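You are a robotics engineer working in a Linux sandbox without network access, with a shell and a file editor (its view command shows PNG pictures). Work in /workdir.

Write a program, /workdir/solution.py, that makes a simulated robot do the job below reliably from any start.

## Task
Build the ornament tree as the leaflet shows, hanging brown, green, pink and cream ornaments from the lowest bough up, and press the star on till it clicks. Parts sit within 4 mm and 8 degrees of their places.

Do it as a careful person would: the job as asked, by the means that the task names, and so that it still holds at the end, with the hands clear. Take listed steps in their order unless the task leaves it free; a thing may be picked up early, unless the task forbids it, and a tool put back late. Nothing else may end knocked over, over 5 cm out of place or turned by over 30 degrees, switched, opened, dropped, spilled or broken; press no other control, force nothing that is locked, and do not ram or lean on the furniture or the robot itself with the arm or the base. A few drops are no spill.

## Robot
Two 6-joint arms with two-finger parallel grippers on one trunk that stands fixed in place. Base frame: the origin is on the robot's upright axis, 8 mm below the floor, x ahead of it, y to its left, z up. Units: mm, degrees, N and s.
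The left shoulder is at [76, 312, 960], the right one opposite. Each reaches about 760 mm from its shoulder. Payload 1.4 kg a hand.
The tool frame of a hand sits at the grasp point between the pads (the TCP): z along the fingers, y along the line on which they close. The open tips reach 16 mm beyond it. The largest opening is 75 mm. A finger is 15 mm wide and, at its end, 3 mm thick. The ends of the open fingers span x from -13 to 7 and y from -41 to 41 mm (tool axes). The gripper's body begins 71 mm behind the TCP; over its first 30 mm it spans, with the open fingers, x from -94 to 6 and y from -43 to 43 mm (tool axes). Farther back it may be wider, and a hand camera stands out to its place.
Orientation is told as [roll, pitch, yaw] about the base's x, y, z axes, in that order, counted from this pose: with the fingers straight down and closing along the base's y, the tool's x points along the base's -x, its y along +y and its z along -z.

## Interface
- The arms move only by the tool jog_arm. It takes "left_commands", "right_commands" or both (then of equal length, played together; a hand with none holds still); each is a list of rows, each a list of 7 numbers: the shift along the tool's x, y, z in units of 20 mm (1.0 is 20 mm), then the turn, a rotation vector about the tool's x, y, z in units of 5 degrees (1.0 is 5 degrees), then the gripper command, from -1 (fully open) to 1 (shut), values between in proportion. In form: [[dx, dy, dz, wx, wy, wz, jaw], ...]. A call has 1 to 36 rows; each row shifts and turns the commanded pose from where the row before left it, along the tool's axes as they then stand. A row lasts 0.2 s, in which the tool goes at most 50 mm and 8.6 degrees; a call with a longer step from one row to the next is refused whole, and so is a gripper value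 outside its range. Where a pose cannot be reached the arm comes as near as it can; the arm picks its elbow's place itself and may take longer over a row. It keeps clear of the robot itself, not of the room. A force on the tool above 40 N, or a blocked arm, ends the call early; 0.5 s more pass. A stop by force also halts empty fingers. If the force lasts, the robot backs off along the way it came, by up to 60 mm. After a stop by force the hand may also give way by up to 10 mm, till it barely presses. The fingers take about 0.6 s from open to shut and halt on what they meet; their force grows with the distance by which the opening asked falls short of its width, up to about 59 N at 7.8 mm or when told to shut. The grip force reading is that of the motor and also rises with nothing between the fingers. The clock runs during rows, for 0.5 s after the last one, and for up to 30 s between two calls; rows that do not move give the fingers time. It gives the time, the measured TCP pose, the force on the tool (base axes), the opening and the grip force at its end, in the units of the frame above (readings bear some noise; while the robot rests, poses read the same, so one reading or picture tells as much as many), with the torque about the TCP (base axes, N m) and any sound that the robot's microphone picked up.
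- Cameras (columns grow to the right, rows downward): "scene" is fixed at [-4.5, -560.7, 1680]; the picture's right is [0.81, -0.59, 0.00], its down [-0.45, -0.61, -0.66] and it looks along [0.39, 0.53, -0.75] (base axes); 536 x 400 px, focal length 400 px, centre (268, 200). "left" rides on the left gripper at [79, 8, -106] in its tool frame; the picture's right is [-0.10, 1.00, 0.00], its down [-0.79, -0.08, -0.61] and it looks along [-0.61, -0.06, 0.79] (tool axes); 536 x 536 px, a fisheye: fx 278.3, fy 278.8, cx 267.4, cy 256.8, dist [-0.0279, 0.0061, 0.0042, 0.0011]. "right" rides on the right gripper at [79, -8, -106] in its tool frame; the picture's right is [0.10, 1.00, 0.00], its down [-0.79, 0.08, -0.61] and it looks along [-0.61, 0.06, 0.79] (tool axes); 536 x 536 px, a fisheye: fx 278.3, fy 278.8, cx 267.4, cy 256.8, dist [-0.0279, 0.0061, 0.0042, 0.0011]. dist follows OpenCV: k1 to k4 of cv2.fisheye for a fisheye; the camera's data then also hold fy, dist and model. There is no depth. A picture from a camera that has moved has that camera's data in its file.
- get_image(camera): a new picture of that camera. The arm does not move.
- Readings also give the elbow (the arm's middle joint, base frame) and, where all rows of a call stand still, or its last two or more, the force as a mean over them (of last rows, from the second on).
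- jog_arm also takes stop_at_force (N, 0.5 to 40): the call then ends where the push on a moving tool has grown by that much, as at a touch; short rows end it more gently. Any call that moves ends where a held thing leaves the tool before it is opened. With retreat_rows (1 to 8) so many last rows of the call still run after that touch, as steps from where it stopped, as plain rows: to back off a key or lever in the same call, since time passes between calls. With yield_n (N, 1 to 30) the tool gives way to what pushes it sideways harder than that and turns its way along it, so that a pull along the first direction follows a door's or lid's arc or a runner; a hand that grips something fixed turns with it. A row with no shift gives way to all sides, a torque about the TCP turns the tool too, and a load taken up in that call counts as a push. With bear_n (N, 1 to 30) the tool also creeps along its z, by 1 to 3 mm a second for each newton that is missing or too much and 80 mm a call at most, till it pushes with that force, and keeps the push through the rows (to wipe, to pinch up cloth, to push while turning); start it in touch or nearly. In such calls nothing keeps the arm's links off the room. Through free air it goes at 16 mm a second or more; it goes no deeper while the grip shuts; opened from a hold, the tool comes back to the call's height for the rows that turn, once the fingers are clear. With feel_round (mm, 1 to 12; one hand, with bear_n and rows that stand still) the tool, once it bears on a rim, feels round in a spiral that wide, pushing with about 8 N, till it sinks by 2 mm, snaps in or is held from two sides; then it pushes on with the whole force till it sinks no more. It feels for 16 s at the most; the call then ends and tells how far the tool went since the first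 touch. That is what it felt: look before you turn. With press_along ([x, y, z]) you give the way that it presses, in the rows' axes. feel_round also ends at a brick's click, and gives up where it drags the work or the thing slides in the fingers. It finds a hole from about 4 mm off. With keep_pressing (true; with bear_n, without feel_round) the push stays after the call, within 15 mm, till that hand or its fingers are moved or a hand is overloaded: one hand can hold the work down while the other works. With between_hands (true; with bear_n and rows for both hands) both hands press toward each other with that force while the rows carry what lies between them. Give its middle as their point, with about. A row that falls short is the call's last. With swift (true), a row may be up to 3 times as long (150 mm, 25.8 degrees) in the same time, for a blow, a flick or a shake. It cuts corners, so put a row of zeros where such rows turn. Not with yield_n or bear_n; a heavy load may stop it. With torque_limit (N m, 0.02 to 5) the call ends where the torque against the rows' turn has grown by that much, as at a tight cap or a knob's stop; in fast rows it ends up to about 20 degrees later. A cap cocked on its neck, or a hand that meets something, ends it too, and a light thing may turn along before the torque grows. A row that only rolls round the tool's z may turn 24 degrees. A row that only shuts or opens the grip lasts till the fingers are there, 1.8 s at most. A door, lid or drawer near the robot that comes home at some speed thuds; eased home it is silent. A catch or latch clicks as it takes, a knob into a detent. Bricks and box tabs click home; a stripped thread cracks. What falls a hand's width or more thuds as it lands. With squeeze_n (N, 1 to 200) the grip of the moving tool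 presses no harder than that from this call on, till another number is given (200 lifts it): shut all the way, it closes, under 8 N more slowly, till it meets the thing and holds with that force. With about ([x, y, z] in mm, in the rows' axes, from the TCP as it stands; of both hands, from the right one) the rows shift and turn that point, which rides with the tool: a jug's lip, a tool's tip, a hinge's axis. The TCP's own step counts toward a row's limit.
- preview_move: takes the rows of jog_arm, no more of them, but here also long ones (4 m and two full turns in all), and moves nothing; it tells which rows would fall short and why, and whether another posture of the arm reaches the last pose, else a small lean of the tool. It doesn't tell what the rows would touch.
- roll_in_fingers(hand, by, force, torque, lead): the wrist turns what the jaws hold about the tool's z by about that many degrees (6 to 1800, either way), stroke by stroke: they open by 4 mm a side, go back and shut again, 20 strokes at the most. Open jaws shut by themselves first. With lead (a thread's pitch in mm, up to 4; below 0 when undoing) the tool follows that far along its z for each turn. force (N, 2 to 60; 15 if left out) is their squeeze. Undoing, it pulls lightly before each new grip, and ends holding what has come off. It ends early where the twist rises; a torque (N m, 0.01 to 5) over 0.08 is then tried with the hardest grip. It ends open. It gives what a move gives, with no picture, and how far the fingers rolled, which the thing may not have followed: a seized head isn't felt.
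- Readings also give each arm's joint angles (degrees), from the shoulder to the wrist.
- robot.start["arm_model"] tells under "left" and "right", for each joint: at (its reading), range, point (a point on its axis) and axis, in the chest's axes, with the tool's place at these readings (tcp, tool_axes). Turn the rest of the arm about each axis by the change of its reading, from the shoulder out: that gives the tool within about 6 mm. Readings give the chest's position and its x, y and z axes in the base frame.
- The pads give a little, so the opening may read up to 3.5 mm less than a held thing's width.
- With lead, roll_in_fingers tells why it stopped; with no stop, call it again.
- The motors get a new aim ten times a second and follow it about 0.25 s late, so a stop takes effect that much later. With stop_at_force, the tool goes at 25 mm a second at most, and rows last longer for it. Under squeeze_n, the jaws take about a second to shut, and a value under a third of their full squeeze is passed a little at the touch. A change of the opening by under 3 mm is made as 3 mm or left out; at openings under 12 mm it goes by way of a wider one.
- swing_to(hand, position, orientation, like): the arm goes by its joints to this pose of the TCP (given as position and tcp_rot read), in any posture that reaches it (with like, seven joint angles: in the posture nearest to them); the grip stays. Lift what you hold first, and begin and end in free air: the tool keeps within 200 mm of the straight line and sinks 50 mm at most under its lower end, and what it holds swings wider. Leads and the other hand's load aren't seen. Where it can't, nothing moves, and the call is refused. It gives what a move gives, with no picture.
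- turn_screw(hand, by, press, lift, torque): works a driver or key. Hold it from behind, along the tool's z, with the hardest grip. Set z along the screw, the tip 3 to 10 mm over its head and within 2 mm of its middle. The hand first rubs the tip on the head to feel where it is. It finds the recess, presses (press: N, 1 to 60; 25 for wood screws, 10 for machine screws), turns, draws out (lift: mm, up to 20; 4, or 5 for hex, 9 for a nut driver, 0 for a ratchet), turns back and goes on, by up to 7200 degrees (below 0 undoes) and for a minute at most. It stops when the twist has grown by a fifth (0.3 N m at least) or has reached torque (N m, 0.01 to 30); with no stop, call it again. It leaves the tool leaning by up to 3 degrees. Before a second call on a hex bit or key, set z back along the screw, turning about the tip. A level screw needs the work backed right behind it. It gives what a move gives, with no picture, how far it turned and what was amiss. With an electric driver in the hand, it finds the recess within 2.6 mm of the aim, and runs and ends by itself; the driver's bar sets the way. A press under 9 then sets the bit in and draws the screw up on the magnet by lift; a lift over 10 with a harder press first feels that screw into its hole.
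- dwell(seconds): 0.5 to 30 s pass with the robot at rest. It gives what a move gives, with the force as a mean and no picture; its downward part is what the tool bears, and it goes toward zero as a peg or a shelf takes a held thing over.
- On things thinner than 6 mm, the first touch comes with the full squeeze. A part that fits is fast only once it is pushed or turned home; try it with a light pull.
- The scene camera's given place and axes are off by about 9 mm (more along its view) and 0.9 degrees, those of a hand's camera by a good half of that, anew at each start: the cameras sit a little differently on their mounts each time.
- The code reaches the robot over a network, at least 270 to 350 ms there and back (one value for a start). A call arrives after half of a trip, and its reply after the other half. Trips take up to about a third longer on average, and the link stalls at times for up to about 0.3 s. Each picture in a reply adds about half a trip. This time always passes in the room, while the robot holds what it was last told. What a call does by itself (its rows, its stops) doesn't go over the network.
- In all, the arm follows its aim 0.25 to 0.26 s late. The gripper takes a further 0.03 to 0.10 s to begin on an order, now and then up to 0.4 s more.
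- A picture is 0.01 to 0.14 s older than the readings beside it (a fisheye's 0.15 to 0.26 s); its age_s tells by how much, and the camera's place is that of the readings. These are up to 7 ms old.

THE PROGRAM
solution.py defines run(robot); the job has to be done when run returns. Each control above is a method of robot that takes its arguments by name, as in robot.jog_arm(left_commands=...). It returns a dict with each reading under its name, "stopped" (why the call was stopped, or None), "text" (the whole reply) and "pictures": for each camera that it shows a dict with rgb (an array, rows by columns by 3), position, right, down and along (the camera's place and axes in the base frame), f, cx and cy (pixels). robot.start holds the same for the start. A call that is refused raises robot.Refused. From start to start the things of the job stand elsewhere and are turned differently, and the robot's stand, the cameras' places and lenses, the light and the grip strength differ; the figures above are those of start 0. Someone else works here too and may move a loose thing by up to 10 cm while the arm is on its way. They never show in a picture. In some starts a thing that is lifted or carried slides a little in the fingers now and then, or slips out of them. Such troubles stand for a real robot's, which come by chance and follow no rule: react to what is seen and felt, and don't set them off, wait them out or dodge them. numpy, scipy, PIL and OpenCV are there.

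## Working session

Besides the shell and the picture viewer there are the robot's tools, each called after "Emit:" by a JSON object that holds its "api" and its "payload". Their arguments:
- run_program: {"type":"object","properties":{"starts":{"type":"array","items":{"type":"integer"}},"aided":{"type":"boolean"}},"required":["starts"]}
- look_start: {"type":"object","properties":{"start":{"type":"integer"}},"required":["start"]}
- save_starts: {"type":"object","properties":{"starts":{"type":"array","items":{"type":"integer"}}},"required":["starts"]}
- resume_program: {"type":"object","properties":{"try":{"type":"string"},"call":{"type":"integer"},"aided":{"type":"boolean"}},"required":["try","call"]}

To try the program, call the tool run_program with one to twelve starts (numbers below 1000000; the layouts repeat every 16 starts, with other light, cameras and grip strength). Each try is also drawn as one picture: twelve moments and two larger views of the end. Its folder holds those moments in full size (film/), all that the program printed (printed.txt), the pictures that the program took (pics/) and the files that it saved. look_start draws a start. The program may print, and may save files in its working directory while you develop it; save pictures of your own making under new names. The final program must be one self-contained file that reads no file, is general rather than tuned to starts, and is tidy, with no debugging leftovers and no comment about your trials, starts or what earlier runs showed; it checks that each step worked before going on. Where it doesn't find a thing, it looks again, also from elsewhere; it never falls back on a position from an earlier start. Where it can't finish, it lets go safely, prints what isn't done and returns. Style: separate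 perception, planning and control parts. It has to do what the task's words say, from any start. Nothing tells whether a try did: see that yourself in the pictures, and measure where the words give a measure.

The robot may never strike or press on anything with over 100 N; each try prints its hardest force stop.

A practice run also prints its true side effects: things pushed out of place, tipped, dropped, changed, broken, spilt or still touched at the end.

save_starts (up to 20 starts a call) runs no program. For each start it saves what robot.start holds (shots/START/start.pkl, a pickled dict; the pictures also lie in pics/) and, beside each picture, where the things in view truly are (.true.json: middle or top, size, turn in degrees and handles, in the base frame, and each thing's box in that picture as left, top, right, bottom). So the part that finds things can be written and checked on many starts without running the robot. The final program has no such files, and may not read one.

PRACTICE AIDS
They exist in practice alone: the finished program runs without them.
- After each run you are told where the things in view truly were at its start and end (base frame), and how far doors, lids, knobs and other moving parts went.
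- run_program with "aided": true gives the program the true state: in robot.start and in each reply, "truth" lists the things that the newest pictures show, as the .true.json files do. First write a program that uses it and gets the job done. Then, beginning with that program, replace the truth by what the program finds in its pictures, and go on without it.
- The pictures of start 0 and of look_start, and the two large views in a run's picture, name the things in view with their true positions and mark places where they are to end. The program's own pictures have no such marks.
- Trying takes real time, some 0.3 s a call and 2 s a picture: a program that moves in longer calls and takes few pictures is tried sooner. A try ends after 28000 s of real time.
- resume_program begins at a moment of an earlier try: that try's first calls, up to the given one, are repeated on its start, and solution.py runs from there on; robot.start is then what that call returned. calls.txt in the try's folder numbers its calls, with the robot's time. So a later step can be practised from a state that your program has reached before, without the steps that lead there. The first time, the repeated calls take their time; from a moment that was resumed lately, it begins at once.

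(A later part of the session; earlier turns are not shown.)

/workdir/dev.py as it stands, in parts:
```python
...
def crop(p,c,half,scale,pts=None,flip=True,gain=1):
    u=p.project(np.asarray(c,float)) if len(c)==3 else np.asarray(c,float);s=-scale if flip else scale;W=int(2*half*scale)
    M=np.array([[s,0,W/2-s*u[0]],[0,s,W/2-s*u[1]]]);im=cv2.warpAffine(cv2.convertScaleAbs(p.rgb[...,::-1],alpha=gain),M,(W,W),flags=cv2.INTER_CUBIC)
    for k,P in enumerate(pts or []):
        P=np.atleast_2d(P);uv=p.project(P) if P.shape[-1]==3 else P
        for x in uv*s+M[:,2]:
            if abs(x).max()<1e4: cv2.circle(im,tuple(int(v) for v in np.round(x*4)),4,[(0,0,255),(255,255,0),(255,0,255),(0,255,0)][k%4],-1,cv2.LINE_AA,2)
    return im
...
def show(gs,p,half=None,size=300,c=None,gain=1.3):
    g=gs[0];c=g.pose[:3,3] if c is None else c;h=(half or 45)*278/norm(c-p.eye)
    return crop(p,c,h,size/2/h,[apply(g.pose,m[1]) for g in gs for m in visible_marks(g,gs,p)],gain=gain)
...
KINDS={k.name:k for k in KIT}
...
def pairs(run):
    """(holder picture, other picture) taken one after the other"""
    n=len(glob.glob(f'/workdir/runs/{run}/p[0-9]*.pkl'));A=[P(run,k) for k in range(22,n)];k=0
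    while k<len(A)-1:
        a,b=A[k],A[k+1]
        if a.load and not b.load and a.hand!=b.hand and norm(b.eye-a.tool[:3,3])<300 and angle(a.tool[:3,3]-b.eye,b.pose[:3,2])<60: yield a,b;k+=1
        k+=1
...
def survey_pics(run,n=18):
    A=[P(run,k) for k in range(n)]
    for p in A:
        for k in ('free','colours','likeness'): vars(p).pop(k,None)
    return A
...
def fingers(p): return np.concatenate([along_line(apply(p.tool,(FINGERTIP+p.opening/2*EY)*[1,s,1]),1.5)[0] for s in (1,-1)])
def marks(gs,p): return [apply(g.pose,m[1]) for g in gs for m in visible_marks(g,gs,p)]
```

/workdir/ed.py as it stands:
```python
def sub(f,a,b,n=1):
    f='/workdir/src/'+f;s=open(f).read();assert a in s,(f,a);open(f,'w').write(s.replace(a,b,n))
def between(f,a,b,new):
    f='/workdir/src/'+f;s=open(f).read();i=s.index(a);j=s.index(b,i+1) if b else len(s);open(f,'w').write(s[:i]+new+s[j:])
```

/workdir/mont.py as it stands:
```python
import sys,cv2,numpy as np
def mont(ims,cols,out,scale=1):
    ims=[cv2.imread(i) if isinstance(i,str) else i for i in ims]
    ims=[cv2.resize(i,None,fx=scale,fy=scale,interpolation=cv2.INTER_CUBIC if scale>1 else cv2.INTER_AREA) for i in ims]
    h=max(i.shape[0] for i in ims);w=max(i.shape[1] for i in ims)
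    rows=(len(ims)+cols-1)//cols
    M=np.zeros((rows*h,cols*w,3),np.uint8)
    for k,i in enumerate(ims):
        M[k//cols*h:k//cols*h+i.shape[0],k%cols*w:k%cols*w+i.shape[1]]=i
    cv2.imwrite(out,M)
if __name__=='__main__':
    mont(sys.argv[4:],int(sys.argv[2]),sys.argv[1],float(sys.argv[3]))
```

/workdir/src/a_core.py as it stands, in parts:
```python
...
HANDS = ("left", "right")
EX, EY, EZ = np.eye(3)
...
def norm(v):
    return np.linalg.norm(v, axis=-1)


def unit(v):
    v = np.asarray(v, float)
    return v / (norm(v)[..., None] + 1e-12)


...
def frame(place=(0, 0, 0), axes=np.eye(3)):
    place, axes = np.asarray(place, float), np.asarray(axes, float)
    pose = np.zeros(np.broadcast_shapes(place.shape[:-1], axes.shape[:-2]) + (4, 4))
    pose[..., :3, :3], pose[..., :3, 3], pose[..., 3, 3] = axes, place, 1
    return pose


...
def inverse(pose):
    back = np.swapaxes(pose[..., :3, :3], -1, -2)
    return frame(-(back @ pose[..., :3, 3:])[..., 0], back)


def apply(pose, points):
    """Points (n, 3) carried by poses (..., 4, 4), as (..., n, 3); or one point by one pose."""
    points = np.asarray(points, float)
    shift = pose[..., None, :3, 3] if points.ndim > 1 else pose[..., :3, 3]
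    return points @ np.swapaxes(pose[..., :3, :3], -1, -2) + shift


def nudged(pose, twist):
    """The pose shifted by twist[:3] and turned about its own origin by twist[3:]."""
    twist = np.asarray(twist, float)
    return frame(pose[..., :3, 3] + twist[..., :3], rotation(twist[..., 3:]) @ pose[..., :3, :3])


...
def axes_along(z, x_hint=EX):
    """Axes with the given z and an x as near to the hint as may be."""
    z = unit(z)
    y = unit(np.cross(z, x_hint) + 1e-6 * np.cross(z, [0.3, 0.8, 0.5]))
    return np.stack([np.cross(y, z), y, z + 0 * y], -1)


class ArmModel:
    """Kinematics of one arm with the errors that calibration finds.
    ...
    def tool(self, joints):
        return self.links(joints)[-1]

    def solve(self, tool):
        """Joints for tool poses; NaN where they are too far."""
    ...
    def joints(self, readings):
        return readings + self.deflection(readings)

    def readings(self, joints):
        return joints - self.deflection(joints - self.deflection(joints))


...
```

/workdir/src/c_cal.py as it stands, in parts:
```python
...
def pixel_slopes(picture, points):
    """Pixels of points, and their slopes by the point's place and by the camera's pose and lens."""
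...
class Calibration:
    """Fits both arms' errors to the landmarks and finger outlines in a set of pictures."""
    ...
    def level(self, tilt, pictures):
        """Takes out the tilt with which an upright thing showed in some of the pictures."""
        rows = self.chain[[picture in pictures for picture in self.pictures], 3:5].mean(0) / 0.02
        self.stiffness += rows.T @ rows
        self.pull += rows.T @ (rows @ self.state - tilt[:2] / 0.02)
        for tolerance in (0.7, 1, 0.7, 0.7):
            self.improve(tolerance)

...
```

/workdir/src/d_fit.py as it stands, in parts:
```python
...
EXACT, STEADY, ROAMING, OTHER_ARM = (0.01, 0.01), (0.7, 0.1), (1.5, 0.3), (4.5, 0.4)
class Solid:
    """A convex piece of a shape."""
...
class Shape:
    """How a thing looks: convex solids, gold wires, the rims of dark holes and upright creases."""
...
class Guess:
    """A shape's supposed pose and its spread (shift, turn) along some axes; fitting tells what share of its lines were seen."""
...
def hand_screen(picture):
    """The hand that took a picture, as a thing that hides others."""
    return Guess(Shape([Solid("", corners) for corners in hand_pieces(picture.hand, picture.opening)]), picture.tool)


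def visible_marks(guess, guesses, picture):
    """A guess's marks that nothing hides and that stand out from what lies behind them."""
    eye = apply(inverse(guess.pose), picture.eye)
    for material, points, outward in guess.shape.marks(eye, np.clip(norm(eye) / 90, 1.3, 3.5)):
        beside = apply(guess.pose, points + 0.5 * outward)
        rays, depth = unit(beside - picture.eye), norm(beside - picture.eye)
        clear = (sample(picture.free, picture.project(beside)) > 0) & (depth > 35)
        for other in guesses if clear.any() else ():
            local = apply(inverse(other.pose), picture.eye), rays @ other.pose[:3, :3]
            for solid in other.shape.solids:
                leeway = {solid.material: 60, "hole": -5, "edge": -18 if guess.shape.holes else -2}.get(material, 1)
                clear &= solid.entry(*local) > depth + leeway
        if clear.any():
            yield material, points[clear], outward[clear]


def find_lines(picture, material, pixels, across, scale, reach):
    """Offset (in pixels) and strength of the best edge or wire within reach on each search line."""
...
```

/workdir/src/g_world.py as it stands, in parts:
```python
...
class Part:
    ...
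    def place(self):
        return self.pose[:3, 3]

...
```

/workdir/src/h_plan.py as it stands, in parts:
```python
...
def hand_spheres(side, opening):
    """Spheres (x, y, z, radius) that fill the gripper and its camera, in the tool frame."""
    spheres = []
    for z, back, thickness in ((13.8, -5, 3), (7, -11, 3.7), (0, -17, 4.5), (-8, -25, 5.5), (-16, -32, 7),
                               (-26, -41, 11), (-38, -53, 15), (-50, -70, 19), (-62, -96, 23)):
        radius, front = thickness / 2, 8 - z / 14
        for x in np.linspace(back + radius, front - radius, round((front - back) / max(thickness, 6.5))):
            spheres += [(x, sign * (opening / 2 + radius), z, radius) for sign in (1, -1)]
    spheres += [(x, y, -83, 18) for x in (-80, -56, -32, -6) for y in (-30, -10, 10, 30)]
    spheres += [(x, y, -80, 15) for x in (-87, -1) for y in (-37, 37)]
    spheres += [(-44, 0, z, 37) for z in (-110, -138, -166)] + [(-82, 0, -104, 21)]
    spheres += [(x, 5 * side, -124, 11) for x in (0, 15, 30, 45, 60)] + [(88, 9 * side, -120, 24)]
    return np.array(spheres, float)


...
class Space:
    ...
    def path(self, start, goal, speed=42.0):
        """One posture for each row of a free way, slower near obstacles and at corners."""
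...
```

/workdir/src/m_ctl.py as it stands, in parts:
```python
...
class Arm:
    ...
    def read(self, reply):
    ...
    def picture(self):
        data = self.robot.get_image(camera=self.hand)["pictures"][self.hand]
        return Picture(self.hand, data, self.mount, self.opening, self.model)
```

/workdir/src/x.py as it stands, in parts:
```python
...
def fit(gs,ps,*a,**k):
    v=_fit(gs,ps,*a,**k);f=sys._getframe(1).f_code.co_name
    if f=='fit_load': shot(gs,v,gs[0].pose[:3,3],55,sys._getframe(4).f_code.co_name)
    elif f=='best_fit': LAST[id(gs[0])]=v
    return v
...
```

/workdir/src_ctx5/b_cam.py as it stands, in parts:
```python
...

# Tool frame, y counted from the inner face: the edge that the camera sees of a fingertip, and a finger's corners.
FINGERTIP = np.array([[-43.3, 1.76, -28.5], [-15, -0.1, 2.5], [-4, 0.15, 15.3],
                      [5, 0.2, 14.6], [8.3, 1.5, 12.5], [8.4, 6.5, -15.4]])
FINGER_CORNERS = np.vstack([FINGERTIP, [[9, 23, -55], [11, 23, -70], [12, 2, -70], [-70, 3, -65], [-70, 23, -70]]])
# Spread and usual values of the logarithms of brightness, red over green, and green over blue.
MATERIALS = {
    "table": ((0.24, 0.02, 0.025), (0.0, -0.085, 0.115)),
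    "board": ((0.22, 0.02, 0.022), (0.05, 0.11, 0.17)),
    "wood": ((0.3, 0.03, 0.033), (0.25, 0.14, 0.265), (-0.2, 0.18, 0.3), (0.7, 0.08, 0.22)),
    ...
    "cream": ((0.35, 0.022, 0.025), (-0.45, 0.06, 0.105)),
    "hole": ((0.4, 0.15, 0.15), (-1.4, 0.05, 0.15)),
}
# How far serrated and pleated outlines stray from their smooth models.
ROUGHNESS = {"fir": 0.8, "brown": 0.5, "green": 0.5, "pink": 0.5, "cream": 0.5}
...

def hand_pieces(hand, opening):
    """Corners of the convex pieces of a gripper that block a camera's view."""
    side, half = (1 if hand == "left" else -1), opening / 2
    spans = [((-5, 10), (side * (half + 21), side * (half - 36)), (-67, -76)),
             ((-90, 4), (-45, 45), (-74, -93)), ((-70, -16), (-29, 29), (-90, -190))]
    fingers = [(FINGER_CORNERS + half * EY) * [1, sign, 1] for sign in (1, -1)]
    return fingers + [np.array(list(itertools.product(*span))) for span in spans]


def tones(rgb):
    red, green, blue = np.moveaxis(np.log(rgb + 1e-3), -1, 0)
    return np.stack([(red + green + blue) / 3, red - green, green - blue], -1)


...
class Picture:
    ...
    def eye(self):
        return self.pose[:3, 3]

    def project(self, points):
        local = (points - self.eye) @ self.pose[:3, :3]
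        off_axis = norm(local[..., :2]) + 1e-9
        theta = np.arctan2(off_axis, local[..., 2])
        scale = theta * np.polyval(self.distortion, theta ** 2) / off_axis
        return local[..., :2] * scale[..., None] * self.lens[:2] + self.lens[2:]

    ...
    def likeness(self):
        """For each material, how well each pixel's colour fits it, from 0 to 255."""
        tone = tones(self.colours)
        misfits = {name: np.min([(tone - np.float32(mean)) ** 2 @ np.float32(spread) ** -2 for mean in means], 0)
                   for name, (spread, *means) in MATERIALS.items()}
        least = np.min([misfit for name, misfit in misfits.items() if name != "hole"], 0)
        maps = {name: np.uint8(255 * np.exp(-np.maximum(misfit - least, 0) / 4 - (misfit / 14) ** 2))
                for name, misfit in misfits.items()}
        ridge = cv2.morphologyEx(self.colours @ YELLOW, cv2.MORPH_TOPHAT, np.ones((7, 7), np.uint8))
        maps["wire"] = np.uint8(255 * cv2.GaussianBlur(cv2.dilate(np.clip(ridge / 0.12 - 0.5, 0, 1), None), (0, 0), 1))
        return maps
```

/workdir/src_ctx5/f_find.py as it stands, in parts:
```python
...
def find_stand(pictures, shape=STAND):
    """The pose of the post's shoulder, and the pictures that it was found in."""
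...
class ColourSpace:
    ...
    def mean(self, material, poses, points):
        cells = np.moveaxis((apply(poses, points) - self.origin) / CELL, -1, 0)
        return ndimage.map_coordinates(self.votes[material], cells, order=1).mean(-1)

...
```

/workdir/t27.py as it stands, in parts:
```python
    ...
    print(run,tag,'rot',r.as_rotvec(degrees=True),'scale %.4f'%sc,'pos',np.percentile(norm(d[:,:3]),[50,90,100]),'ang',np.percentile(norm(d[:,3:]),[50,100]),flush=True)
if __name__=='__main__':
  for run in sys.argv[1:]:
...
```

View /workdir/v/a.png

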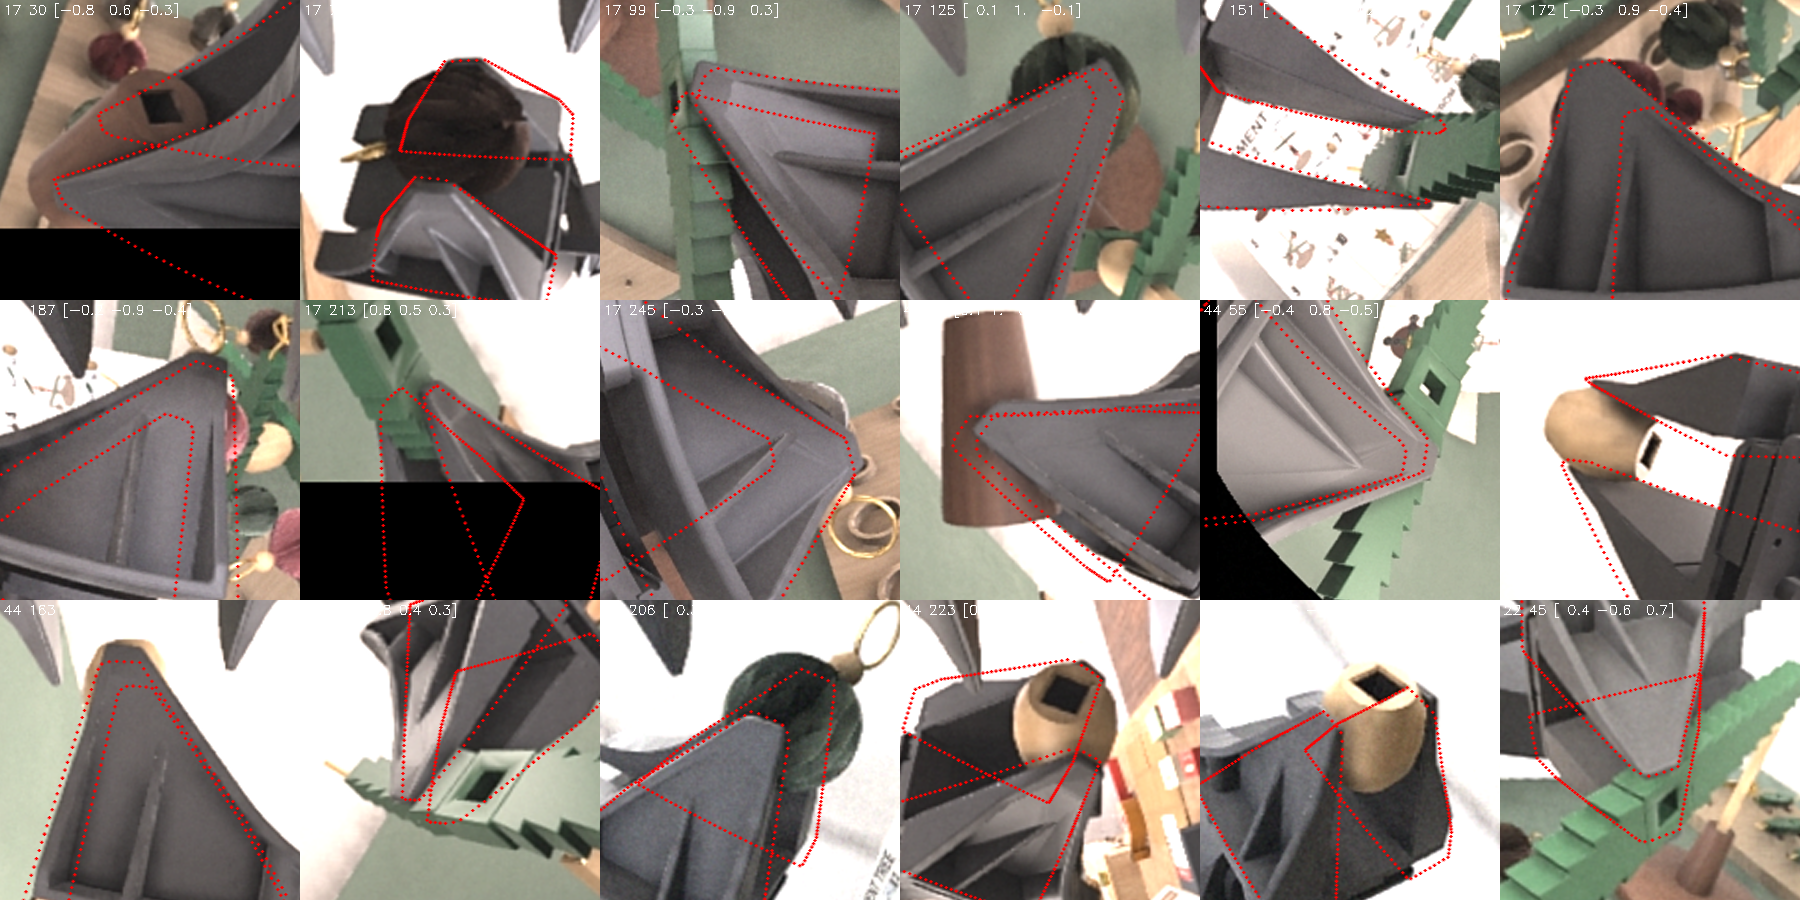

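```bash
cd /workdir && rm -rf src_ctx6 && cp -r src src_ctx6 && cat > /tmp/e.py <<'E'
from ed import *
sub('b_cam','''FINGER_CORNERS = np.vstack([FINGERTIP, [[9, 23, -55], [11, 23, -70], [12, 2, -70], [-70, 3, -65], [-70, 23, -70]]])
''','''FINGER_CORNERS = np.vstack([FINGERTIP, [[9, 23, -55], [11, 23, -70], [12, 2, -70], [-70, 3, -65], [-70, 23, -70]]])
# Sections through a finger: z, then x of its back and its front, and its thickness.
FINGER_SECTIONS = [(15.0, -4, 6.5, 2.5), (12, -6.7, 8.3, 3), (0, -17.3, 8.4, 4.2), (-15, -31, 8.4, 6.5),
                   (-28.5, -43.3, 8.6, 11), (-55, -62, 9, 23), (-70, -70, 12, 23)]
''')
sub('b_cam','''    "hole": ((0.4, 0.15, 0.15), (-1.4, 0.05, 0.15)),
''','''    "hole": ((0.4, 0.15, 0.15), (-1.4, 0.05, 0.15)),
    "grey": ((0.25, 0.025, 0.03), (-0.2, 0, 0), (-0.7, 0, 0), (-1.1, 0, 0)),
''')
sub('b_cam','if name != "hole"], 0)','if name not in ("hole", "grey")], 0)')
sub('d_fit','''    """The hand that took a picture, as a thing that hides others."""
    return Guess(Shape([Solid("", corners) for corners in hand_pieces(picture.hand, picture.opening)]), picture.tool)
''','''    """The hand that took a picture: it hides things, and another camera can make out the ends of its fingers."""
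    solids = [Solid("", corners) for corners in hand_pieces(picture.hand, picture.opening)[2:]]
    for sign in (1, -1):
        sections = [[(x, sign * (picture.opening / 2 + y), z) for x in (back, front) for y in (0.3, thickness)]
                    for z, back, front, thickness in FINGER_SECTIONS]
        solids += [Solid(material, sum(sections[first:last + 1], []))
                   for material, first, last in (("grey", 0, 3), ("grey", 3, 4), ("", 4, 6))]
    return Guess(Shape(solids), picture.tool)
''')
sub('d_fit','leeway = {solid.material: 60,','leeway = {solid.material or "grey": 60,')
E
cat ed.py; PYTHONPATH=. python3 /tmp/e.py
cat > t31.py <<'E'
exec(open('dev.py').read())
ims=[];out={}
for run in sys.argv[1:]:
    last=None;out[run]=[]
    for a,b in pairs(run):
        if last is not None and norm(last-b.eye)<5: continue
        last=b.eye;vars(b).pop('likeness',None);R=[]
        for d in [(0,0),(5,0),(-5,0),(0,5),(0,-5)]:
            h=hand_screen(a);h.pose=frame(b.pose[:3,:2]@d)@h.pose;h.spread=(4,4,4,.01,.01,.01)
            sh=KINDS[a.load[0]].shape;l=Guess(Shape([Solid('x' if 0 else '',s.corners) for s in sh.solids]),a.tool@a.load[1])
            l=Guess(sh,a.tool@a.load[1],(4,4,4,5,5,5));fit([h,l],[b],9,EXACT);R.append((h.support,h,l))
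        s,h,l=max(R,key=lambda r:r[0]);d=(h.pose-a.tool)[:3,3];v=unit(b.eye-a.tool[:3,3]);d0=(R[0][1].pose-h.pose)[:3,3]
        out[run].append((a.hand,a.readings,b.readings,b.mount,apply(inverse(b.pose),h.pose[:3,3]),s,b.n))
        print(f'{b.n}:{s:.2f} {norm(d-v*(d@v)):.1f} {d@v:.1f} e{norm(d0-v*(d0@v)):.0f}',end=' | ')
        im=show([h],b,50,c=apply(a.tool,[-10,0,-10]),gain=1.7);cv2.putText(im,f'{run[-2:]} {b.n} {s:.2f}',(3,14),0,.45,(0,255,255));ims.append((s,im))
    print();pickle.dump(out[run],open(f'cal/F{run}.pkl','wb'))
ims=[i for s,i in sorted(ims,key=lambda x:x[0])];ims=ims[:6]+ims[6::(len(ims)-6)//12][:12];cv2.imwrite(f'v/a{run[-2:]}.png',np.vstack([np.hstack(ims[k:k+6]) for k in (0,6,12)]))
E
(timeout 550 python3 t31.py 018_start16 018_start17 > /tmp/a.txt 2>&1 & timeout 550 python3 t31.py 018_start22 018_start44 > /tmp/b.txt 2>&1; wait); tail -n 30 /tmp/a.txt /tmp/b.txt
```

```text
def sub(f,a,b,n=1):
    f='/workdir/src/'+f;s=open(f).read();assert a in s,(f,a);open(f,'w').write(s.replace(a,b,n))
def between(f,a,b,new):
    f='/workdir/src/'+f;s=open(f).read();i=s.index(a);j=s.index(b,i+1) if b else len(s);open(f,'w').write(s[:i]+new+s[j:])
==> /tmp/a.txt <==
30:0.00 0.0 0.0 e0 | 45:0.00 0.0 0.0 e0 | 47:0.00 0.0 0.0 e0 | 49:0.00 0.0 0.0 e0 | 60:0.00 0.0 0.0 e0 | 62:0.00 0.0 0.0 e0 | 64:0.00 0.0 0.0 e0 | 66:0.00 0.0 0.0 e0 | 
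30:0.00 0.0 0.0 e0 | 32:0.00 0.0 0.0 e0 | 47:0.00 0.0 0.0 e0 | 49:0.00 0.0 0.0 e0 | 51:0.00 0.0 0.0 e0 | 62:0.00 0.0 0.0 e0 | 71:0.00 0.0 0.0 e0 | 73:0.00 0.0 0.0 e0 | 75:0.00 0.0 0.0 e0 | 77:0.00 0.0 0.0 e0 | 79:0.00 0.0 0.0 e0 | 88:0.00 0.0 0.0 e0 | 99:0.00 0.0 0.0 e0 | 101:0.00 0.0 0.0 e0 | 103:0.00 0.0 0.0 e0 | 114:0.00 0.0 0.0 e0 | 123:0.00 0.0 0.0 e0 | 125:0.00 0.0 0.0 e0 | 127:0.00 0.0 0.0 e0 | 136:0.00 0.0 0.0 e0 | 147:0.00 0.0 0.0 e0 | 149:0.00 0.0 0.0 e0 | 151:0.00 0.0 0.0 e0 | 157:0.00 0.0 0.0 e0 | 159:0.00 0.0 0.0 e0 | 161:0.00 0.0 0.0 e0 | 172:0.00 0.0 0.0 e0 | 181:0.00 0.0 0.0 e0 | 183:0.00 0.0 0.0 e0 | 185:0.00 0.0 0.0 e0 | 187:0.00 0.0 0.0 e0 | 189:0.00 0.0 0.0 e0 | 198:0.00 0.0 0.0 e0 | 209:0.00 0.0 0.0 e0 | 211:0.00 0.0 0.0 e0 | 213:0.00 0.0 0.0 e0 | 224:0.00 0.0 0.0 e0 | 233:0.00 0.0 0.0 e0 | 235:0.00 0.0 0.0 e0 | 237:0.00 0.0 0.0 e0 | 239:0.00 0.0 0.0 e0 | 245:0.00 0.0 0.0 e0 | 251:0.00 0.0 0.0 e0 | 257:0.00 0.0 0.0 e0 | 

==> /tmp/b.txt <==
30:0.00 0.0 0.0 e0 | 45:0.00 0.0 0.0 e0 | 47:0.00 0.0 0.0 e0 | 49:0.00 0.0 0.0 e0 | 62:0.00 0.0 0.0 e0 | 100:0.00 0.0 0.0 e0 | 106:0.00 0.0 0.0 e0 | 147:0.00 0.0 0.0 e0 | 149:0.00 0.0 0.0 e0 | 151:0.00 0.0 0.0 e0 | 153:0.00 0.0 0.0 e0 | 155:0.00 0.0 0.0 e0 | 157:0.00 0.0 0.0 e0 | 159:0.00 0.0 0.0 e0 | 161:0.00 0.0 0.0 e0 | 163:0.00 0.0 0.0 e0 | 
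30:0.00 0.0 0.0 e0 | 32:0.00 0.0 0.0 e0 | 34:0.00 0.0 0.0 e0 | 36:0.00 0.0 0.0 e0 | 51:0.00 0.0 0.0 e0 | 53:0.00 0.0 0.0 e0 | 55:0.00 0.0 0.0 e0 | 61:0.00 0.0 0.0 e0 | 67:0.00 0.0 0.0 e0 | 75:0.00 0.0 0.0 e0 | 81:0.00 0.0 0.0 e0 | 92:0.00 0.0 0.0 e0 | 101:0.00 0.0 0.0 e0 | 142:0.00 0.0 0.0 e0 | 151:0.00 0.0 0.0 e0 | 153:0.00 0.0 0.0 e0 | 155:0.00 0.0 0.0 e0 | 157:0.00 0.0 0.0 e0 | 159:0.00 0.0 0.0 e0 | 161:0.00 0.0 0.0 e0 | 163:0.00 0.0 0.0 e0 | 165:0.00 0.0 0.0 e0 | 176:0.00 0.0 0.0 e0 | 178:0.00 0.0 0.0 e0 | 180:0.00 0.0 0.0 e0 | 191:0.00 0.0 0.0 e0 | 200:0.00 0.0 0.0 e0 | 202:0.00 0.0 0.0 e0 | 204:0.00 0.0 0.0 e0 | 206:0.00 0.0 0.0 e0 | 208:0.00 0.0 0.0 e0 | 217:0.00 0.0 0.0 e0 | 219:0.00 0.0 0.0 e0 | 221:0.00 0.0 0.0 e0 | 223:0.00 0.0 0.0 e0 | 225:0.00 0.0 0.0 e0 | 227:0.00 0.0 0.0 e0 | 233:0.00 0.0 0.0 e0 | 235:0.00 0.0 0.0 e0 | 237:0.00 0.0 0.0 e0 | 239:0.00 0.0 0.0 e0 | Traceback (most recent call last):
  File "/tmp/e.py", line 2, in <module>
    sub('b_cam','''FINGER_CORNERS = np.vstack([FINGERTIP, [[9, 23, -55], [11, 23, -70], [12, 2, -70], [-70, 3, -65], [-70, 23, -70]]])
    ~~~^^^^^^^^^^^^^^^^^^^^^^^^^^^^^^^^^^^^^^^^^^^^^^^^^^^^^^^^^^^^^^^^^^^^^^^^^^^^^^^^^^^^^^^^^^^^^^^^^^^^^^^^^^^^^^^^^^^^^^^^^^^^^^^
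    ''','''FINGER_CORNERS = np.vstack([FINGERTIP, [[9, 23, -55], [11, 23, -70], [12, 2, -70], [-70, 3, -65], [-70, 23, -70]]])
    ^^^^^^^^^^^^^^^^^^^^^^^^^^^^^^^^^^^^^^^^^^^^^^^^^^^^^^^^^^^^^^^^^^^^^^^^^^^^^^^^^^^^^^^^^^^^^^^^^^^^^^^^^^^^^^^^^^^^^^^^^^
    ...<2 lines>...
                       (-28.5, -43.3, 8.6, 11), (-55, -62, 9, 23), (-70, -70, 12, 23)]
                       ^^^^^^^^^^^^^^^^^^^^^^^^^^^^^^^^^^^^^^^^^^^^^^^^^^^^^^^^^^^^^^^
    ''')
    ^^^^
  File "/workdir/ed.py", line 2, in sub
    f='/workdir/src/'+f;s=open(f).read();assert a in s,(f,a);open(f,'w').write(s.replace(a,b,n))
                          ~~~~^^^
FileNotFoundError: [Errno 2] No such file or directory: '/workdir/src/b_cam'
```

```bash
cd /workdir && sed -i "s#f='/workdir/src/'+f;#f='/workdir/src/'+f.removesuffix('.py')+'.py';#" ed.py && PYTHONPATH=. python3 /tmp/e.py && (timeout 550 python3 t31.py 018_start16 018_start17 > /tmp/a.txt 2>&1 & timeout 550 python3 t31.py 018_start22 018_start44 > /tmp/b.txt 2>&1; wait) && cat /tmp/a.txt /tmp/b.txt | sed 's/ e0//g;s/:0\./:/g;s/ | /|/g'
```

```text
30:59 4.0 -6.4|45:59 2.2 4.9|47:81 3.9 -3.7|49:68 2.8 3.5|60:79 1.8 -5.5 e1|62:59 0.6 3.7|64:50 4.2 2.7|66:46 3.5 10.9|
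30:76 1.6 8.7|32:73 1.4 3.2|47:61 3.5 0.5|49:65 1.3 -1.2|51:56 1.6 1.4|62:63 1.6 3.2|71:67 5.9 -2.9|73:36 1.7 3.1|75:60 3.9 -2.4|77:62 3.9 3.9|79:40 2.8 3.3|88:59 2.0 6.8|99:75 3.4 1.5|101:85 3.1 -2.4 e1|103:75 5.5 2.5|114:55 1.3 5.2 e1|123:77 0.6 -0.5|125:79 2.2 -3.7|127:43 3.3 -4.7|136:61 1.5 7.5|147:52 7.0 -3.8 e5|149:51 4.5 12.3|151:47 3.9 8.0 e6|157:53 3.9 1.3|159:58 4.2 11.8|161:70 4.3 -9.9|172:67 1.5 9.5|181:60 9.4 -0.7 e1|183:47 4.4 0.6|185:63 2.0 3.6|187:73 3.9 -2.8|189:63 3.7 0.9|198:66 1.2 2.9|209:55 4.6 0.5|211:63 2.3 3.2|213:61 4.8 -7.1 e1|224:68 2.0 5.9|233:56 2.2 5.7|235:53 2.0 4.7|237:37 1.5 8.1 e1|239:68 1.9 -2.4|245:54 3.3 0.3|251:63 1.4 6.8|257:38 3.9 1.0 e7|
30:68 2.2 0.1|45:33 1.9 -1.6 e1|47:80 3.5 -7.3|49:64 3.5 -2.8|62:72 3.6 1.9|100:57 2.0 5.3|106:54 2.3 11.9|147:28 1.5 8.7 e1|149:82 5.3 -8.7|151:70 2.9 2.6|153:56 2.9 2.5|155:31 1.7 3.7|157:80 3.0 5.6|159:55 6.0 -3.7 e1|161:65 2.8 5.1|163:44 4.3 0.3|
30:55 0.8 4.0|32:62 2.5 4.6|34:61 4.1 0.8|36:69 1.5 3.3|51:71 2.5 2.6|53:64 1.0 0.3 e1|55:70 2.8 0.8|61:68 3.0 4.6 e2|67:64 3.0 -1.3|75:47 2.6 -5.9|81:66 2.2 -5.4 e1|92:68 3.3 2.9 e1|101:59 1.6 -2.0|142:53 1.5 3.2|151:61 2.0 3.0|153:69 1.9 -2.5 e6|155:60 2.1 7.0|157:58 0.5 3.4|159:58 1.9 10.9|161:46 0.2 12.4|163:82 3.9 4.4|165:49 1.3 3.6|176:73 1.2 2.3|178:86 2.3 -7.8|180:57 3.5 -1.5|191:72 1.6 3.2|200:50 2.8 -1.0|202:69 4.2 2.8|204:65 2.7 4.1 e5|206:55 7.7 -0.7 e13|208:21 11.0 -2.3 e1|217:73 1.6 -4.9|219:75 4.9 -7.6|221:85 1.2 -1.5|223:43 2.1 7.5|225:54 1.2 1.6|227:23 2.9 6.7|233:54 1.3 0.4 e1|235:38 7.2 6.2|237:59 1.2 -1.0|239:67 2.7 3.9|
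```

View /workdir/v/a44.png

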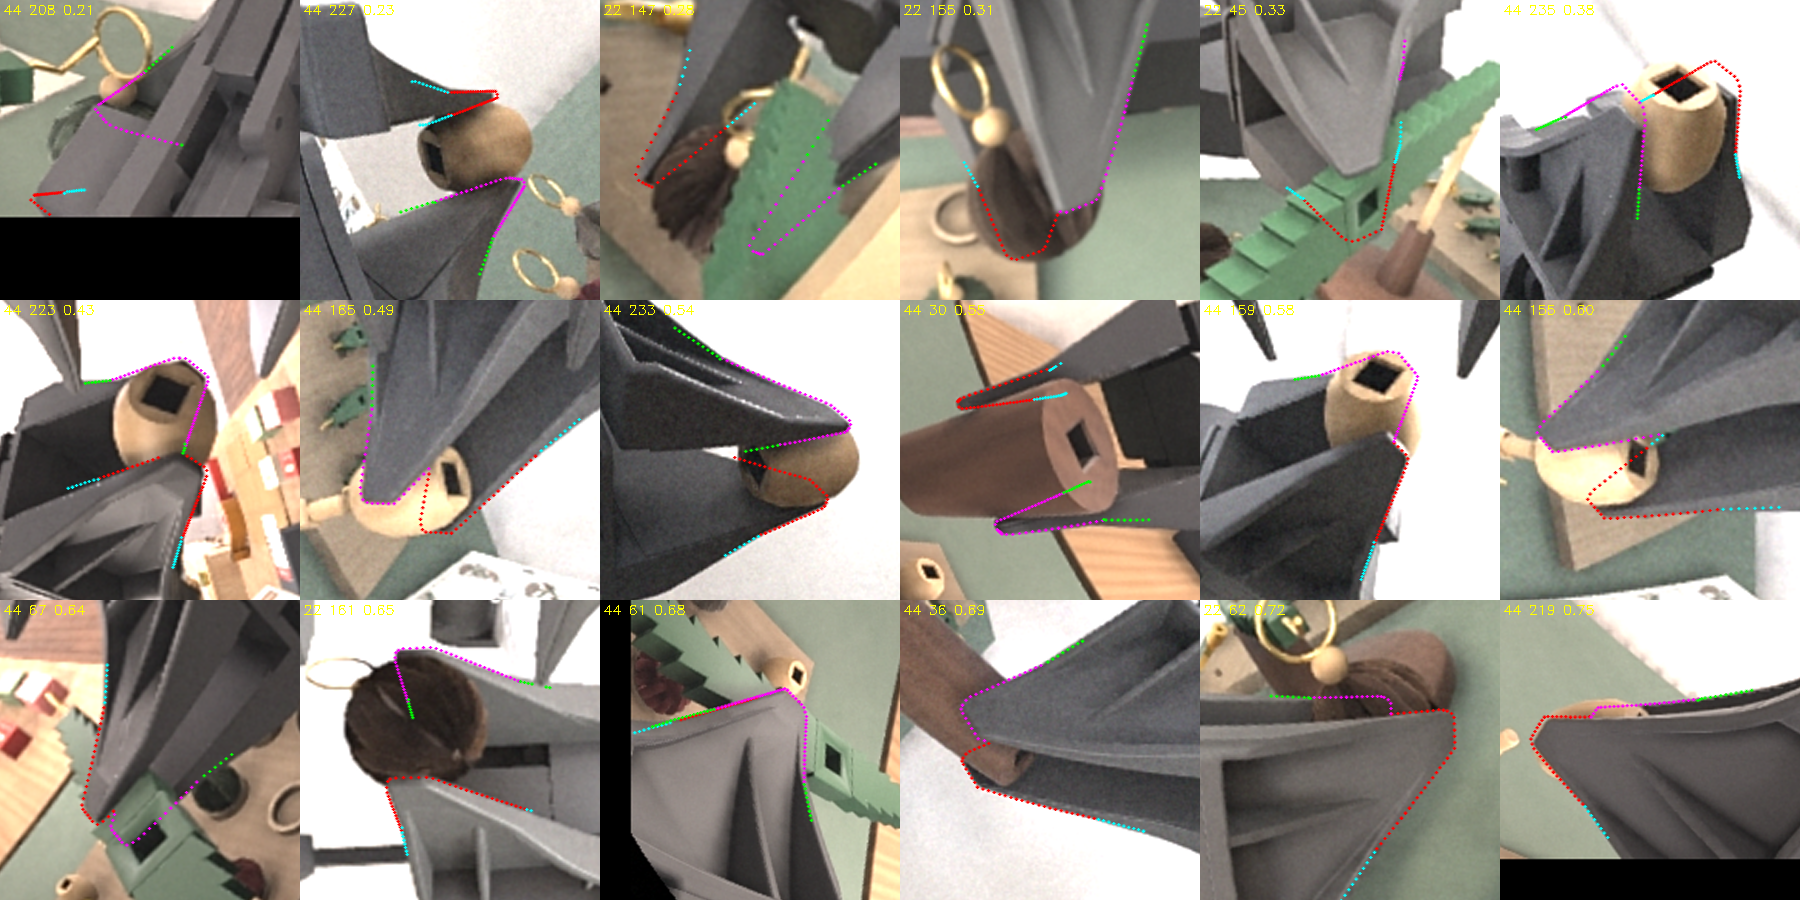

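```bash
cd /workdir && cat > t32.py <<'E'
exec(open('dev.py').read())
S=np.array([[(x,y,z) for x in (b,f) for y in (.3,t)] for z,b,f,t in FINGER_SECTIONS],float)
def hs(p):
    solids=[Solid('',c) for c in hand_pieces(p.hand,p.opening)[2:]]
    for s in (1,-1): solids+=[Solid(m,((S[i:j+1]+p.opening/2*EY)*[1,s,1]).reshape(-1,3)) for m,i,j in (('grey',0,3),('grey',3,4),('',4,6))]
    return Guess(Shape(solids),p.tool)
D=[]
for run in ('018_start16','018_start17','018_start22','018_start44'):
    ok={x[-1] for x in pickle.load(open(f'cal/F{run}.pkl','rb')) if x[-2]>.42}
    for a,b in pairs(run):
        if b.n in ok: vars(b).pop('likeness',None);D.append((a,b))
for it in range(4):
    N=np.eye(60)/1.5**2;g=np.zeros(60);sup=[];sh=[]
    for a,b in D:
        h=hs(a);h.axes=axes_along(b.eye-a.tool[:3,3]);h.spread=(4,4,.05,.01,.01,.01);l=Guess(KINDS[a.load[0]].shape,a.tool@a.load[1],(4,4,.3,5,5,5),h.axes)
        fit([h,l],[b],9,EXACT);sup.append(h.support);R=[];Y=[];sh.append((h.pose-a.tool)[:3,3]@a.tool[:3,:3])
        for m,pts,out in visible_marks(h,[h,l],b):
            pl=apply(h.pose,pts);px,bp,_=pixel_slopes(b,pl);al=(bp@np.cross(out@h.pose[:3,:3].T,pl-b.eye)[...,None])[...,0];ac=unit(al[:,::-1]*[-1,1]);sc=np.median(278/norm(pl-b.eye))
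            miss,st=find_lines(b,m,px,ac,sc,max(2.,2.2*sc));J=(ac[:,None]@bp)[:,0];Jl=J@h.pose[:3,:3]
            for p,j,jl,e,w in zip(pts,J,Jl,miss,st):
                s=np.sign(p[1]);q=p*[1,s,1]-a.opening/2*EY;u=np.array([np.interp(-q[2],-S[:5,:,2].mean(1),np.eye(5)[k]) for k in range(5)]);c=np.tensordot(u,S[:5],1)
                fx=np.clip((q[0]-c[0,0])/(c[2,0]-c[0,0]),0,1);fy=np.clip((q[1]-c[::2,1].mean())/max(c[1::2,1].mean()-c[::2,1].mean(),.5),0,1);v=np.outer([1-fx,fx],[1-fy,fy]).ravel()
                w=np.sqrt(w/(1+(e/sc/.8)**2))/sc/1.;R.append(w*np.r_[(u[:,None,None]*v[:,None]*jl*[1,s,1]).ravel(),j@h.axes]);Y.append(w*e)
        if len(R)<10: continue
        R=np.array(R);n=R.T@R;r=R.T@Y;n[60:,60:]+=np.eye(3)/2.5**2;r[60:]-=(h.pose-a.tool)[:3,3]@h.axes/2.5**2;K=n[:60,60:]@np.linalg.inv(n[60:,60:]);N+=n[:60,:60]-K@n[60:,:60];g+=r[:60]-K@r[60:]
    fix=np.zeros((5,4,3));fix[2:,:,2]=1e4;S[:5]+=np.linalg.solve(N+np.diag(fix.ravel()),g).reshape(5,4,3);print(np.mean(sup).round(3),np.median(sh,0),np.std(sh,0),flush=True)
print(S[:5].reshape(5,12).round(1))
E
timeout 560 python3 t32.py
```

```text
0.589 [-0.56  0.17  1.41] [1.64 1.2  2.12]
0.683 [-0.21  0.16  1.22] [1.71 1.22 1.85]
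0.711 [-0.12  0.1   0.9 ] [1.67 1.22 1.72]
0.714 [-0.07  0.04  0.8 ] [1.65 1.23 1.69]
[[ -4.5   0.1  15.3  -3.8   2.4  15.7   6.2   0.6  15.6   5.8   2.3  15.7]
 [ -7.2   0.2  12.6  -6.8   3.3  13.1   7.    0.1  13.4   7.1   2.9  13.8]
 [-18.9   0.5   0.  -18.5   4.    0.    5.9  -0.2  -0.    6.6   4.5   0. ]
 [-32.7   1.4 -15.  -32.3   8.5 -15.    7.3   1.2 -15.    7.    8.3 -15. ]
 [-45.3   2.4 -28.5 -44.3  14.6 -28.5   7.    1.9 -28.5   6.7  14.5 -28.5]]
```

```bash
cd /workdir && cat > /tmp/e.py <<'E'
from ed import *
between('b_cam','# Tool frame, y counted','# Spread and usual','''# Tool frame, y counted from the inner face: the edge that a hand's own camera sees of a fingertip,
# and sections through a finger, each as its spans in x, y and z.
FINGERTIP = np.array([[-44.5, 1.76, -27.8], [-16.2, -0.1, 3.2], [-5.2, 0.15, 16],
                      [3.8, 0.2, 15.3], [7.1, 1.5, 13.2], [7.2, 6.5, -14.7]])
FINGER = np.array([list(itertools.product(*spans)) for spans in (
    ((-4.2, 5.8), (0.3, 2.4), [16.1]), ((-7, 7), (0.1, 3.1), [13.6]), ((-19, 6.6), (0.2, 4.3), [0]),
    ((-33, 7), (1.3, 8.5), [-15]), ((-45, 7), (2.2, 14.5), [-28]), ((-64, 8), (2, 23), [-54]), ((-71, 11), (2, 23), [-69]))])
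''')
between('b_cam','def hand_pieces','def tones','''def hand_pieces(hand, opening):
    """Material and corners of a gripper's convex pieces; only the fingers' ends are true enough to be fitted."""
    side, half = (1 if hand == "left" else -1), opening / 2
    spans = [((-6, 9), (side * (half + 21), side * (half - 36)), (-66.5, -75.5)),
             ((-91, 3), (-45, 45), (-73.5, -92.5)), ((-71, -17), (-29, 29), (-89.5, -190))]
    fingers = [(material, (FINGER[first:last + 1].reshape(-1, 3) + half * EY) * [1, sign, 1])
               for sign in (1, -1) for material, first, last in (("grey", 0, 2), ("grey", 2, 3), ("grey", 3, 4), ("", 4, 6))]
    return fingers + [("", np.array(list(itertools.product(*span)))) for span in spans]


''')
sub('b_cam','for corners in hand_pieces','for _, corners in hand_pieces')
between('d_fit','    solids = [Solid("", corners) for corners in hand_pieces','def visible_marks','''    return Guess(Shape([Solid(*piece) for piece in hand_pieces(picture.hand, picture.opening)]), picture.tool)


''')
between('h_plan','    for z, back, thickness in ((13.8','        for x in np.linspace(back','''    for z, back, thickness in ((14.5, -6, 3), (7.5, -12, 3.7), (0, -19, 4.5), (-8, -26, 6.3), (-16, -34, 8.7),
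                               (-26, -43, 13), (-38, -54, 17), (-50, -70, 21), (-62, -96, 23)):
        radius, front = thickness / 2, 7.5 - z / 14
''')
E
PYTHONPATH=. python3 /tmp/e.py; grep -n FINGER_CORNERS src/[a-z]_*.py
cat >> dev.py <<'E'
_P=P
def P(run,k):
    p=_P(run,k)
    for n in ('free','colours','likeness'): vars(p).pop(n,None)
    if int(run[:3])<=18:
        d=frame([1.2,0,-.7]);p.tool=p.tool@d
        if getattr(p,'load',None): p.load=(p.load[0],inverse(d)@p.load[1],*p.load[2:])
    return p
E
cat > t31.py <<'E'
exec(open('dev.py').read())
for run in sys.argv[1:]:
    last=None;out=[]
    for a,b in pairs(run):
        if last is not None and norm(last-b.eye)<5: continue
        last=b.eye;R=[];ax=axes_along(b.eye-a.tool[:3,3])
        for d in [(0,0),(5,0),(-5,0),(0,5),(0,-5)]:
            h=hand_screen(a);h.pose=frame(ax[:,:2]@d)@h.pose;h.spread=(9,9,2,.01,.01,.01);h.axes=ax
            l=Guess(KINDS[a.load[0]].shape,h.pose@a.load[1],(4,4,1,5,5,5),ax);fit([h,l],[b],9,EXACT);R.append((h.support,h,l))
        s,h,l=max(R,key=lambda r:r[0]);d=(h.pose-a.tool)[:3,3]@ax;d0=(R[0][1].pose-h.pose)[:3,3]@ax
        out.append((a.hand,a.readings,b.readings,b.mount,apply(inverse(b.pose),h.pose[:3,3]),s,b.n))
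        if s<.5 or norm(d0[:2])>1.5 or norm(d[:2])>5 or abs(d[2])>7: print(f'{b.n}:{s:.2f} {norm(d[:2]):.1f} {d[2]:.1f} e{norm(d0[:2]):.0f}',end=' | ')
    print();pickle.dump(out,open(f'cal/F{run}.pkl','wb'))
E
cat > t33.py <<'E'
exec(open('dev.py').read())
def disc(M,run):
    E=[]
    for h,ra,rb,mount,c,s,n in pickle.load(open(f'cal/F{run}.pkl','rb')):
        if s<.5: continue
        ma,mb=M[h],M[HANDS[h=='left']];cam=mb.tool(mb.joints(rb))@nudged(mount,mb.error['mount']);e=apply(inverse(cam),ma.tool(ma.joints(ra))[:3,3])-c;E.append(e@axes_along(c))
    return np.array(E)
def rep(M,run,tag):
    E=disc(M,run);print(run[-2:],tag,np.percentile(norm(E[:,:2]),[50,90,100]).round(1),'depth',E[:,2].mean().round(1),E[:,2].std().round(1),*(M[h].error['mount'][:3].round(1) for h in HANDS),flush=True)
_lm=landmarks;LC={}
def landmarks(A):
    f=f'cal/S{run}.pkl'
    if not os.path.exists(f): pickle.dump(_lm(A),open(f,'wb'))
    return pickle.load(open(f,'rb'))
def calib(run):
    A=survey_pics(run,22);M={h:ArmModel(h) for h in HANDS}
    for p in A: p.place(M[p.hand])
    return A,M,Calibration(A,M)
if __name__=='__main__':
  from scipy.optimize import least_squares
  for run in sys.argv[1:]:
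    rep({h:ArmModel(h,[p for p in (P(run,k) for k in range(26,40)) if p.hand==h][0].errors) for h in HANDS},run,'old')
    A,M,C=calib(run);rep(M,run,'plain');e0=np.r_[M['left'].errors,M['right'].errors]
    stand,views=find_stand(A);t=np.degrees(np.cross(EZ,stand[:3,2]));C.level(t,views);rep(M,run,f'level{t[:2]}')
    sp=np.tile(ArmModel.SPREAD,2)*.2;mk=lambda x:dict(zip(HANDS,map(ArmModel,HANDS,np.split(e0+x*sp,2))))
    x=least_squares(lambda x:np.r_[(disc(mk(x),run)/[1,1,4]).ravel(),x],0*e0,loss='soft_l1',max_nfev=6).x;rep(mk(x),run,'refit')
E
(timeout 570 sh -c 'python3 t31.py 018_start16 018_start17; python3 t33.py 018_start16 018_start17' > /tmp/a.txt 2>&1 & timeout 570 sh -c 'python3 t31.py 018_start22 018_start44;python3 t33.py 018_start22 018_start44' > /tmp/b.txt 2>&1; wait) ; cat /tmp/a.txt /tmp/b.txt | sed 's/ e0//g;s/:0\./:/g;s/ | /|/g'
```

```text
71:68 7.3 -0.7|79:48 2.6 2.0|103:65 5.6 2.4|127:41 0.7 0.7|149:68 5.1 2.6|237:44 1.4 -1.2|257:43 3.8 -0.2|
16 old [2.9 4.3 4.3] depth 0.3 1.2 [-8.2  3.9 17.1] [ 1.1 -0.2  3.4]
16 plain [3.4 5.3 5.4] depth -1.9 1.7 [-9.4  3.7 17.6] [-0.2 -0.1  3.8]
16 level[-0.07  0.82] [4.3 6.  6.2] depth -2.3 2.1 [-9.4  3.7 17.7] [-0.1 -0.1  3.9]
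16 refit [0.9 2.  2.4] depth -0.2 1.3 [-9.1  3.8 18.3] [-0.8 -0.   3.8]
17 old [1.9 3.6 7.8] depth 0.9 1.7 [-7.1  0.4  3.1] [-2.7 -1.5  4.8]
17 plain [1.8 3.  9.5] depth -1.0 2.1 [-8.2  0.4  3.7] [-4.  -1.5  5.3]
17 level[0.16 0.59] [1.8 3.2 9.5] depth -0.7 2.1 [-8.3  0.4  3.7] [-4.  -1.5  5.3]
17 refit [1.2 2.4 8. ] depth -0.2 1.9 [-7.4  0.5  3.5] [-3.7 -1.4  6.1]
45:36 9.4 0.1 e7|147:36 0.8 -0.2|155:29 2.0 0.3|159:65 5.7 1.4|163:46 5.6 -0.0 e9|
34:62 5.1 -0.2 e1|153:70 1.9 -0.6 e5|204:54 10.9 0.6|206:58 8.0 0.6|208:16 9.9 0.1|227:34 2.7 1.2|235:35 7.1 1.5|237:46 2.4 -0.0|
22 old [2.  3.4 4.5] depth 0.8 1.1 [ 8.6 -0.6 -6.8] [11.6  1.2 -6.6]
22 plain [1.3 2.4 2.5] depth -0.9 1.3 [ 7.4 -0.7 -6.4] [10.4  1.3 -6.1]
22 level[0.05 0.96] [1.4 3.4 3.8] depth -0.9 1.5 [ 7.5 -0.7 -6.3] [10.5  1.2 -6.1]
22 refit [0.6 1.1 1.2] depth -0.9 1.1 [ 8.  -0.6 -6.3] [10.5  0.9 -6.3]
44 old [ 1.8  3.5 11.6] depth 0.8 1.1 [ 0.3  0.1 -1.4] [-1.6 -3.8  4.8]
44 plain [ 2.8  4.4 10. ] depth -1.2 1.6 [-0.9 -0.  -0.9] [-2.8 -3.7  5.3]
44 level[0.11 0.83] [ 2.8  4.5 10. ] depth -1.0 1.7 [-0.8  0.  -0.8] [-2.8 -3.7  5.4]
44 refit [ 0.9  2.2 11. ] depth -0.5 1.2 [-0.2 -0.   0.3] [-2.6 -3.4  5.5]
```

```bash
cd /workdir && cat > /tmp/e.py <<'E'
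exec(open('dev.py').read())
ims=[]
for run,n in (('018_start44',204),('018_start44',206),('018_start44',208),('018_start17',71),('018_start17',181),('018_start22',106)):
    a,b=P(run,n-1),P(run,n);F=[x for x in pickle.load(open(f'cal/F{run}.pkl','rb')) if x[-1]==n][0];h=hand_screen(a);g=hand_screen(a);g.pose=frame(apply(b.pose,F[4]),a.tool[:3,:3])
    c=apply(a.tool,[-10,0,-10]);hh=75*278/norm(c-b.eye);ims.append(crop(b,c,hh,200/hh,[np.concatenate(marks([x],b)) for x in (h,g)],gain=1.5));print(n,a.readings.round(),b.readings.round(),a.opening,(g.pose-h.pose)[:3,3].round(1),norm(c-b.eye).round(),b.project(c).round())
cv2.imwrite('v/a.png',np.vstack([np.hstack(ims[:3]),np.hstack(ims[3:])]))
E
python3 /tmp/e.py
```

```text
204 [ 19.  31.  97. -42.  27.   8.] [ 23.  -2. 124. -35.  68.   3.] 38.2 [ 6.  -4.2 -8. ] 157.0 [296. 131.]
206 [ 19.  31.  97. -42.  27.   8.] [ 10.  20. 119. -52.  37.  70.] 38.2 [-5.5  4.5  3.6] 182.0 [295. 191.]
208 [ 24.  78.  45. -22.  37. -50.] [ 31.  42.  64.  20. 135.  40.] 39.6 [-5.8  6.4 -4.8] 196.0 [266.  30.]
71 [ 8. 38. 90. 43. 25. 67.] [ 28.  49.  45.  42.  28. -71.] 37.5 [ 3.  -6.   2.8] 172.0 [124. 172.]
181 [ 13.  17.  87.  11.  15. -59.] [31. 18. 66. 18. 76. 88.] 40.5 [0.2 4.3 0.9] 179.0 [465. 202.]
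106 [ -17.   15.  132.   49.   64. -115.] [ 56.  47. 111. -66.  31. -99.] 38.4 [ 3.  -0.8 -1.5] 242.0 [399. 141.]
```

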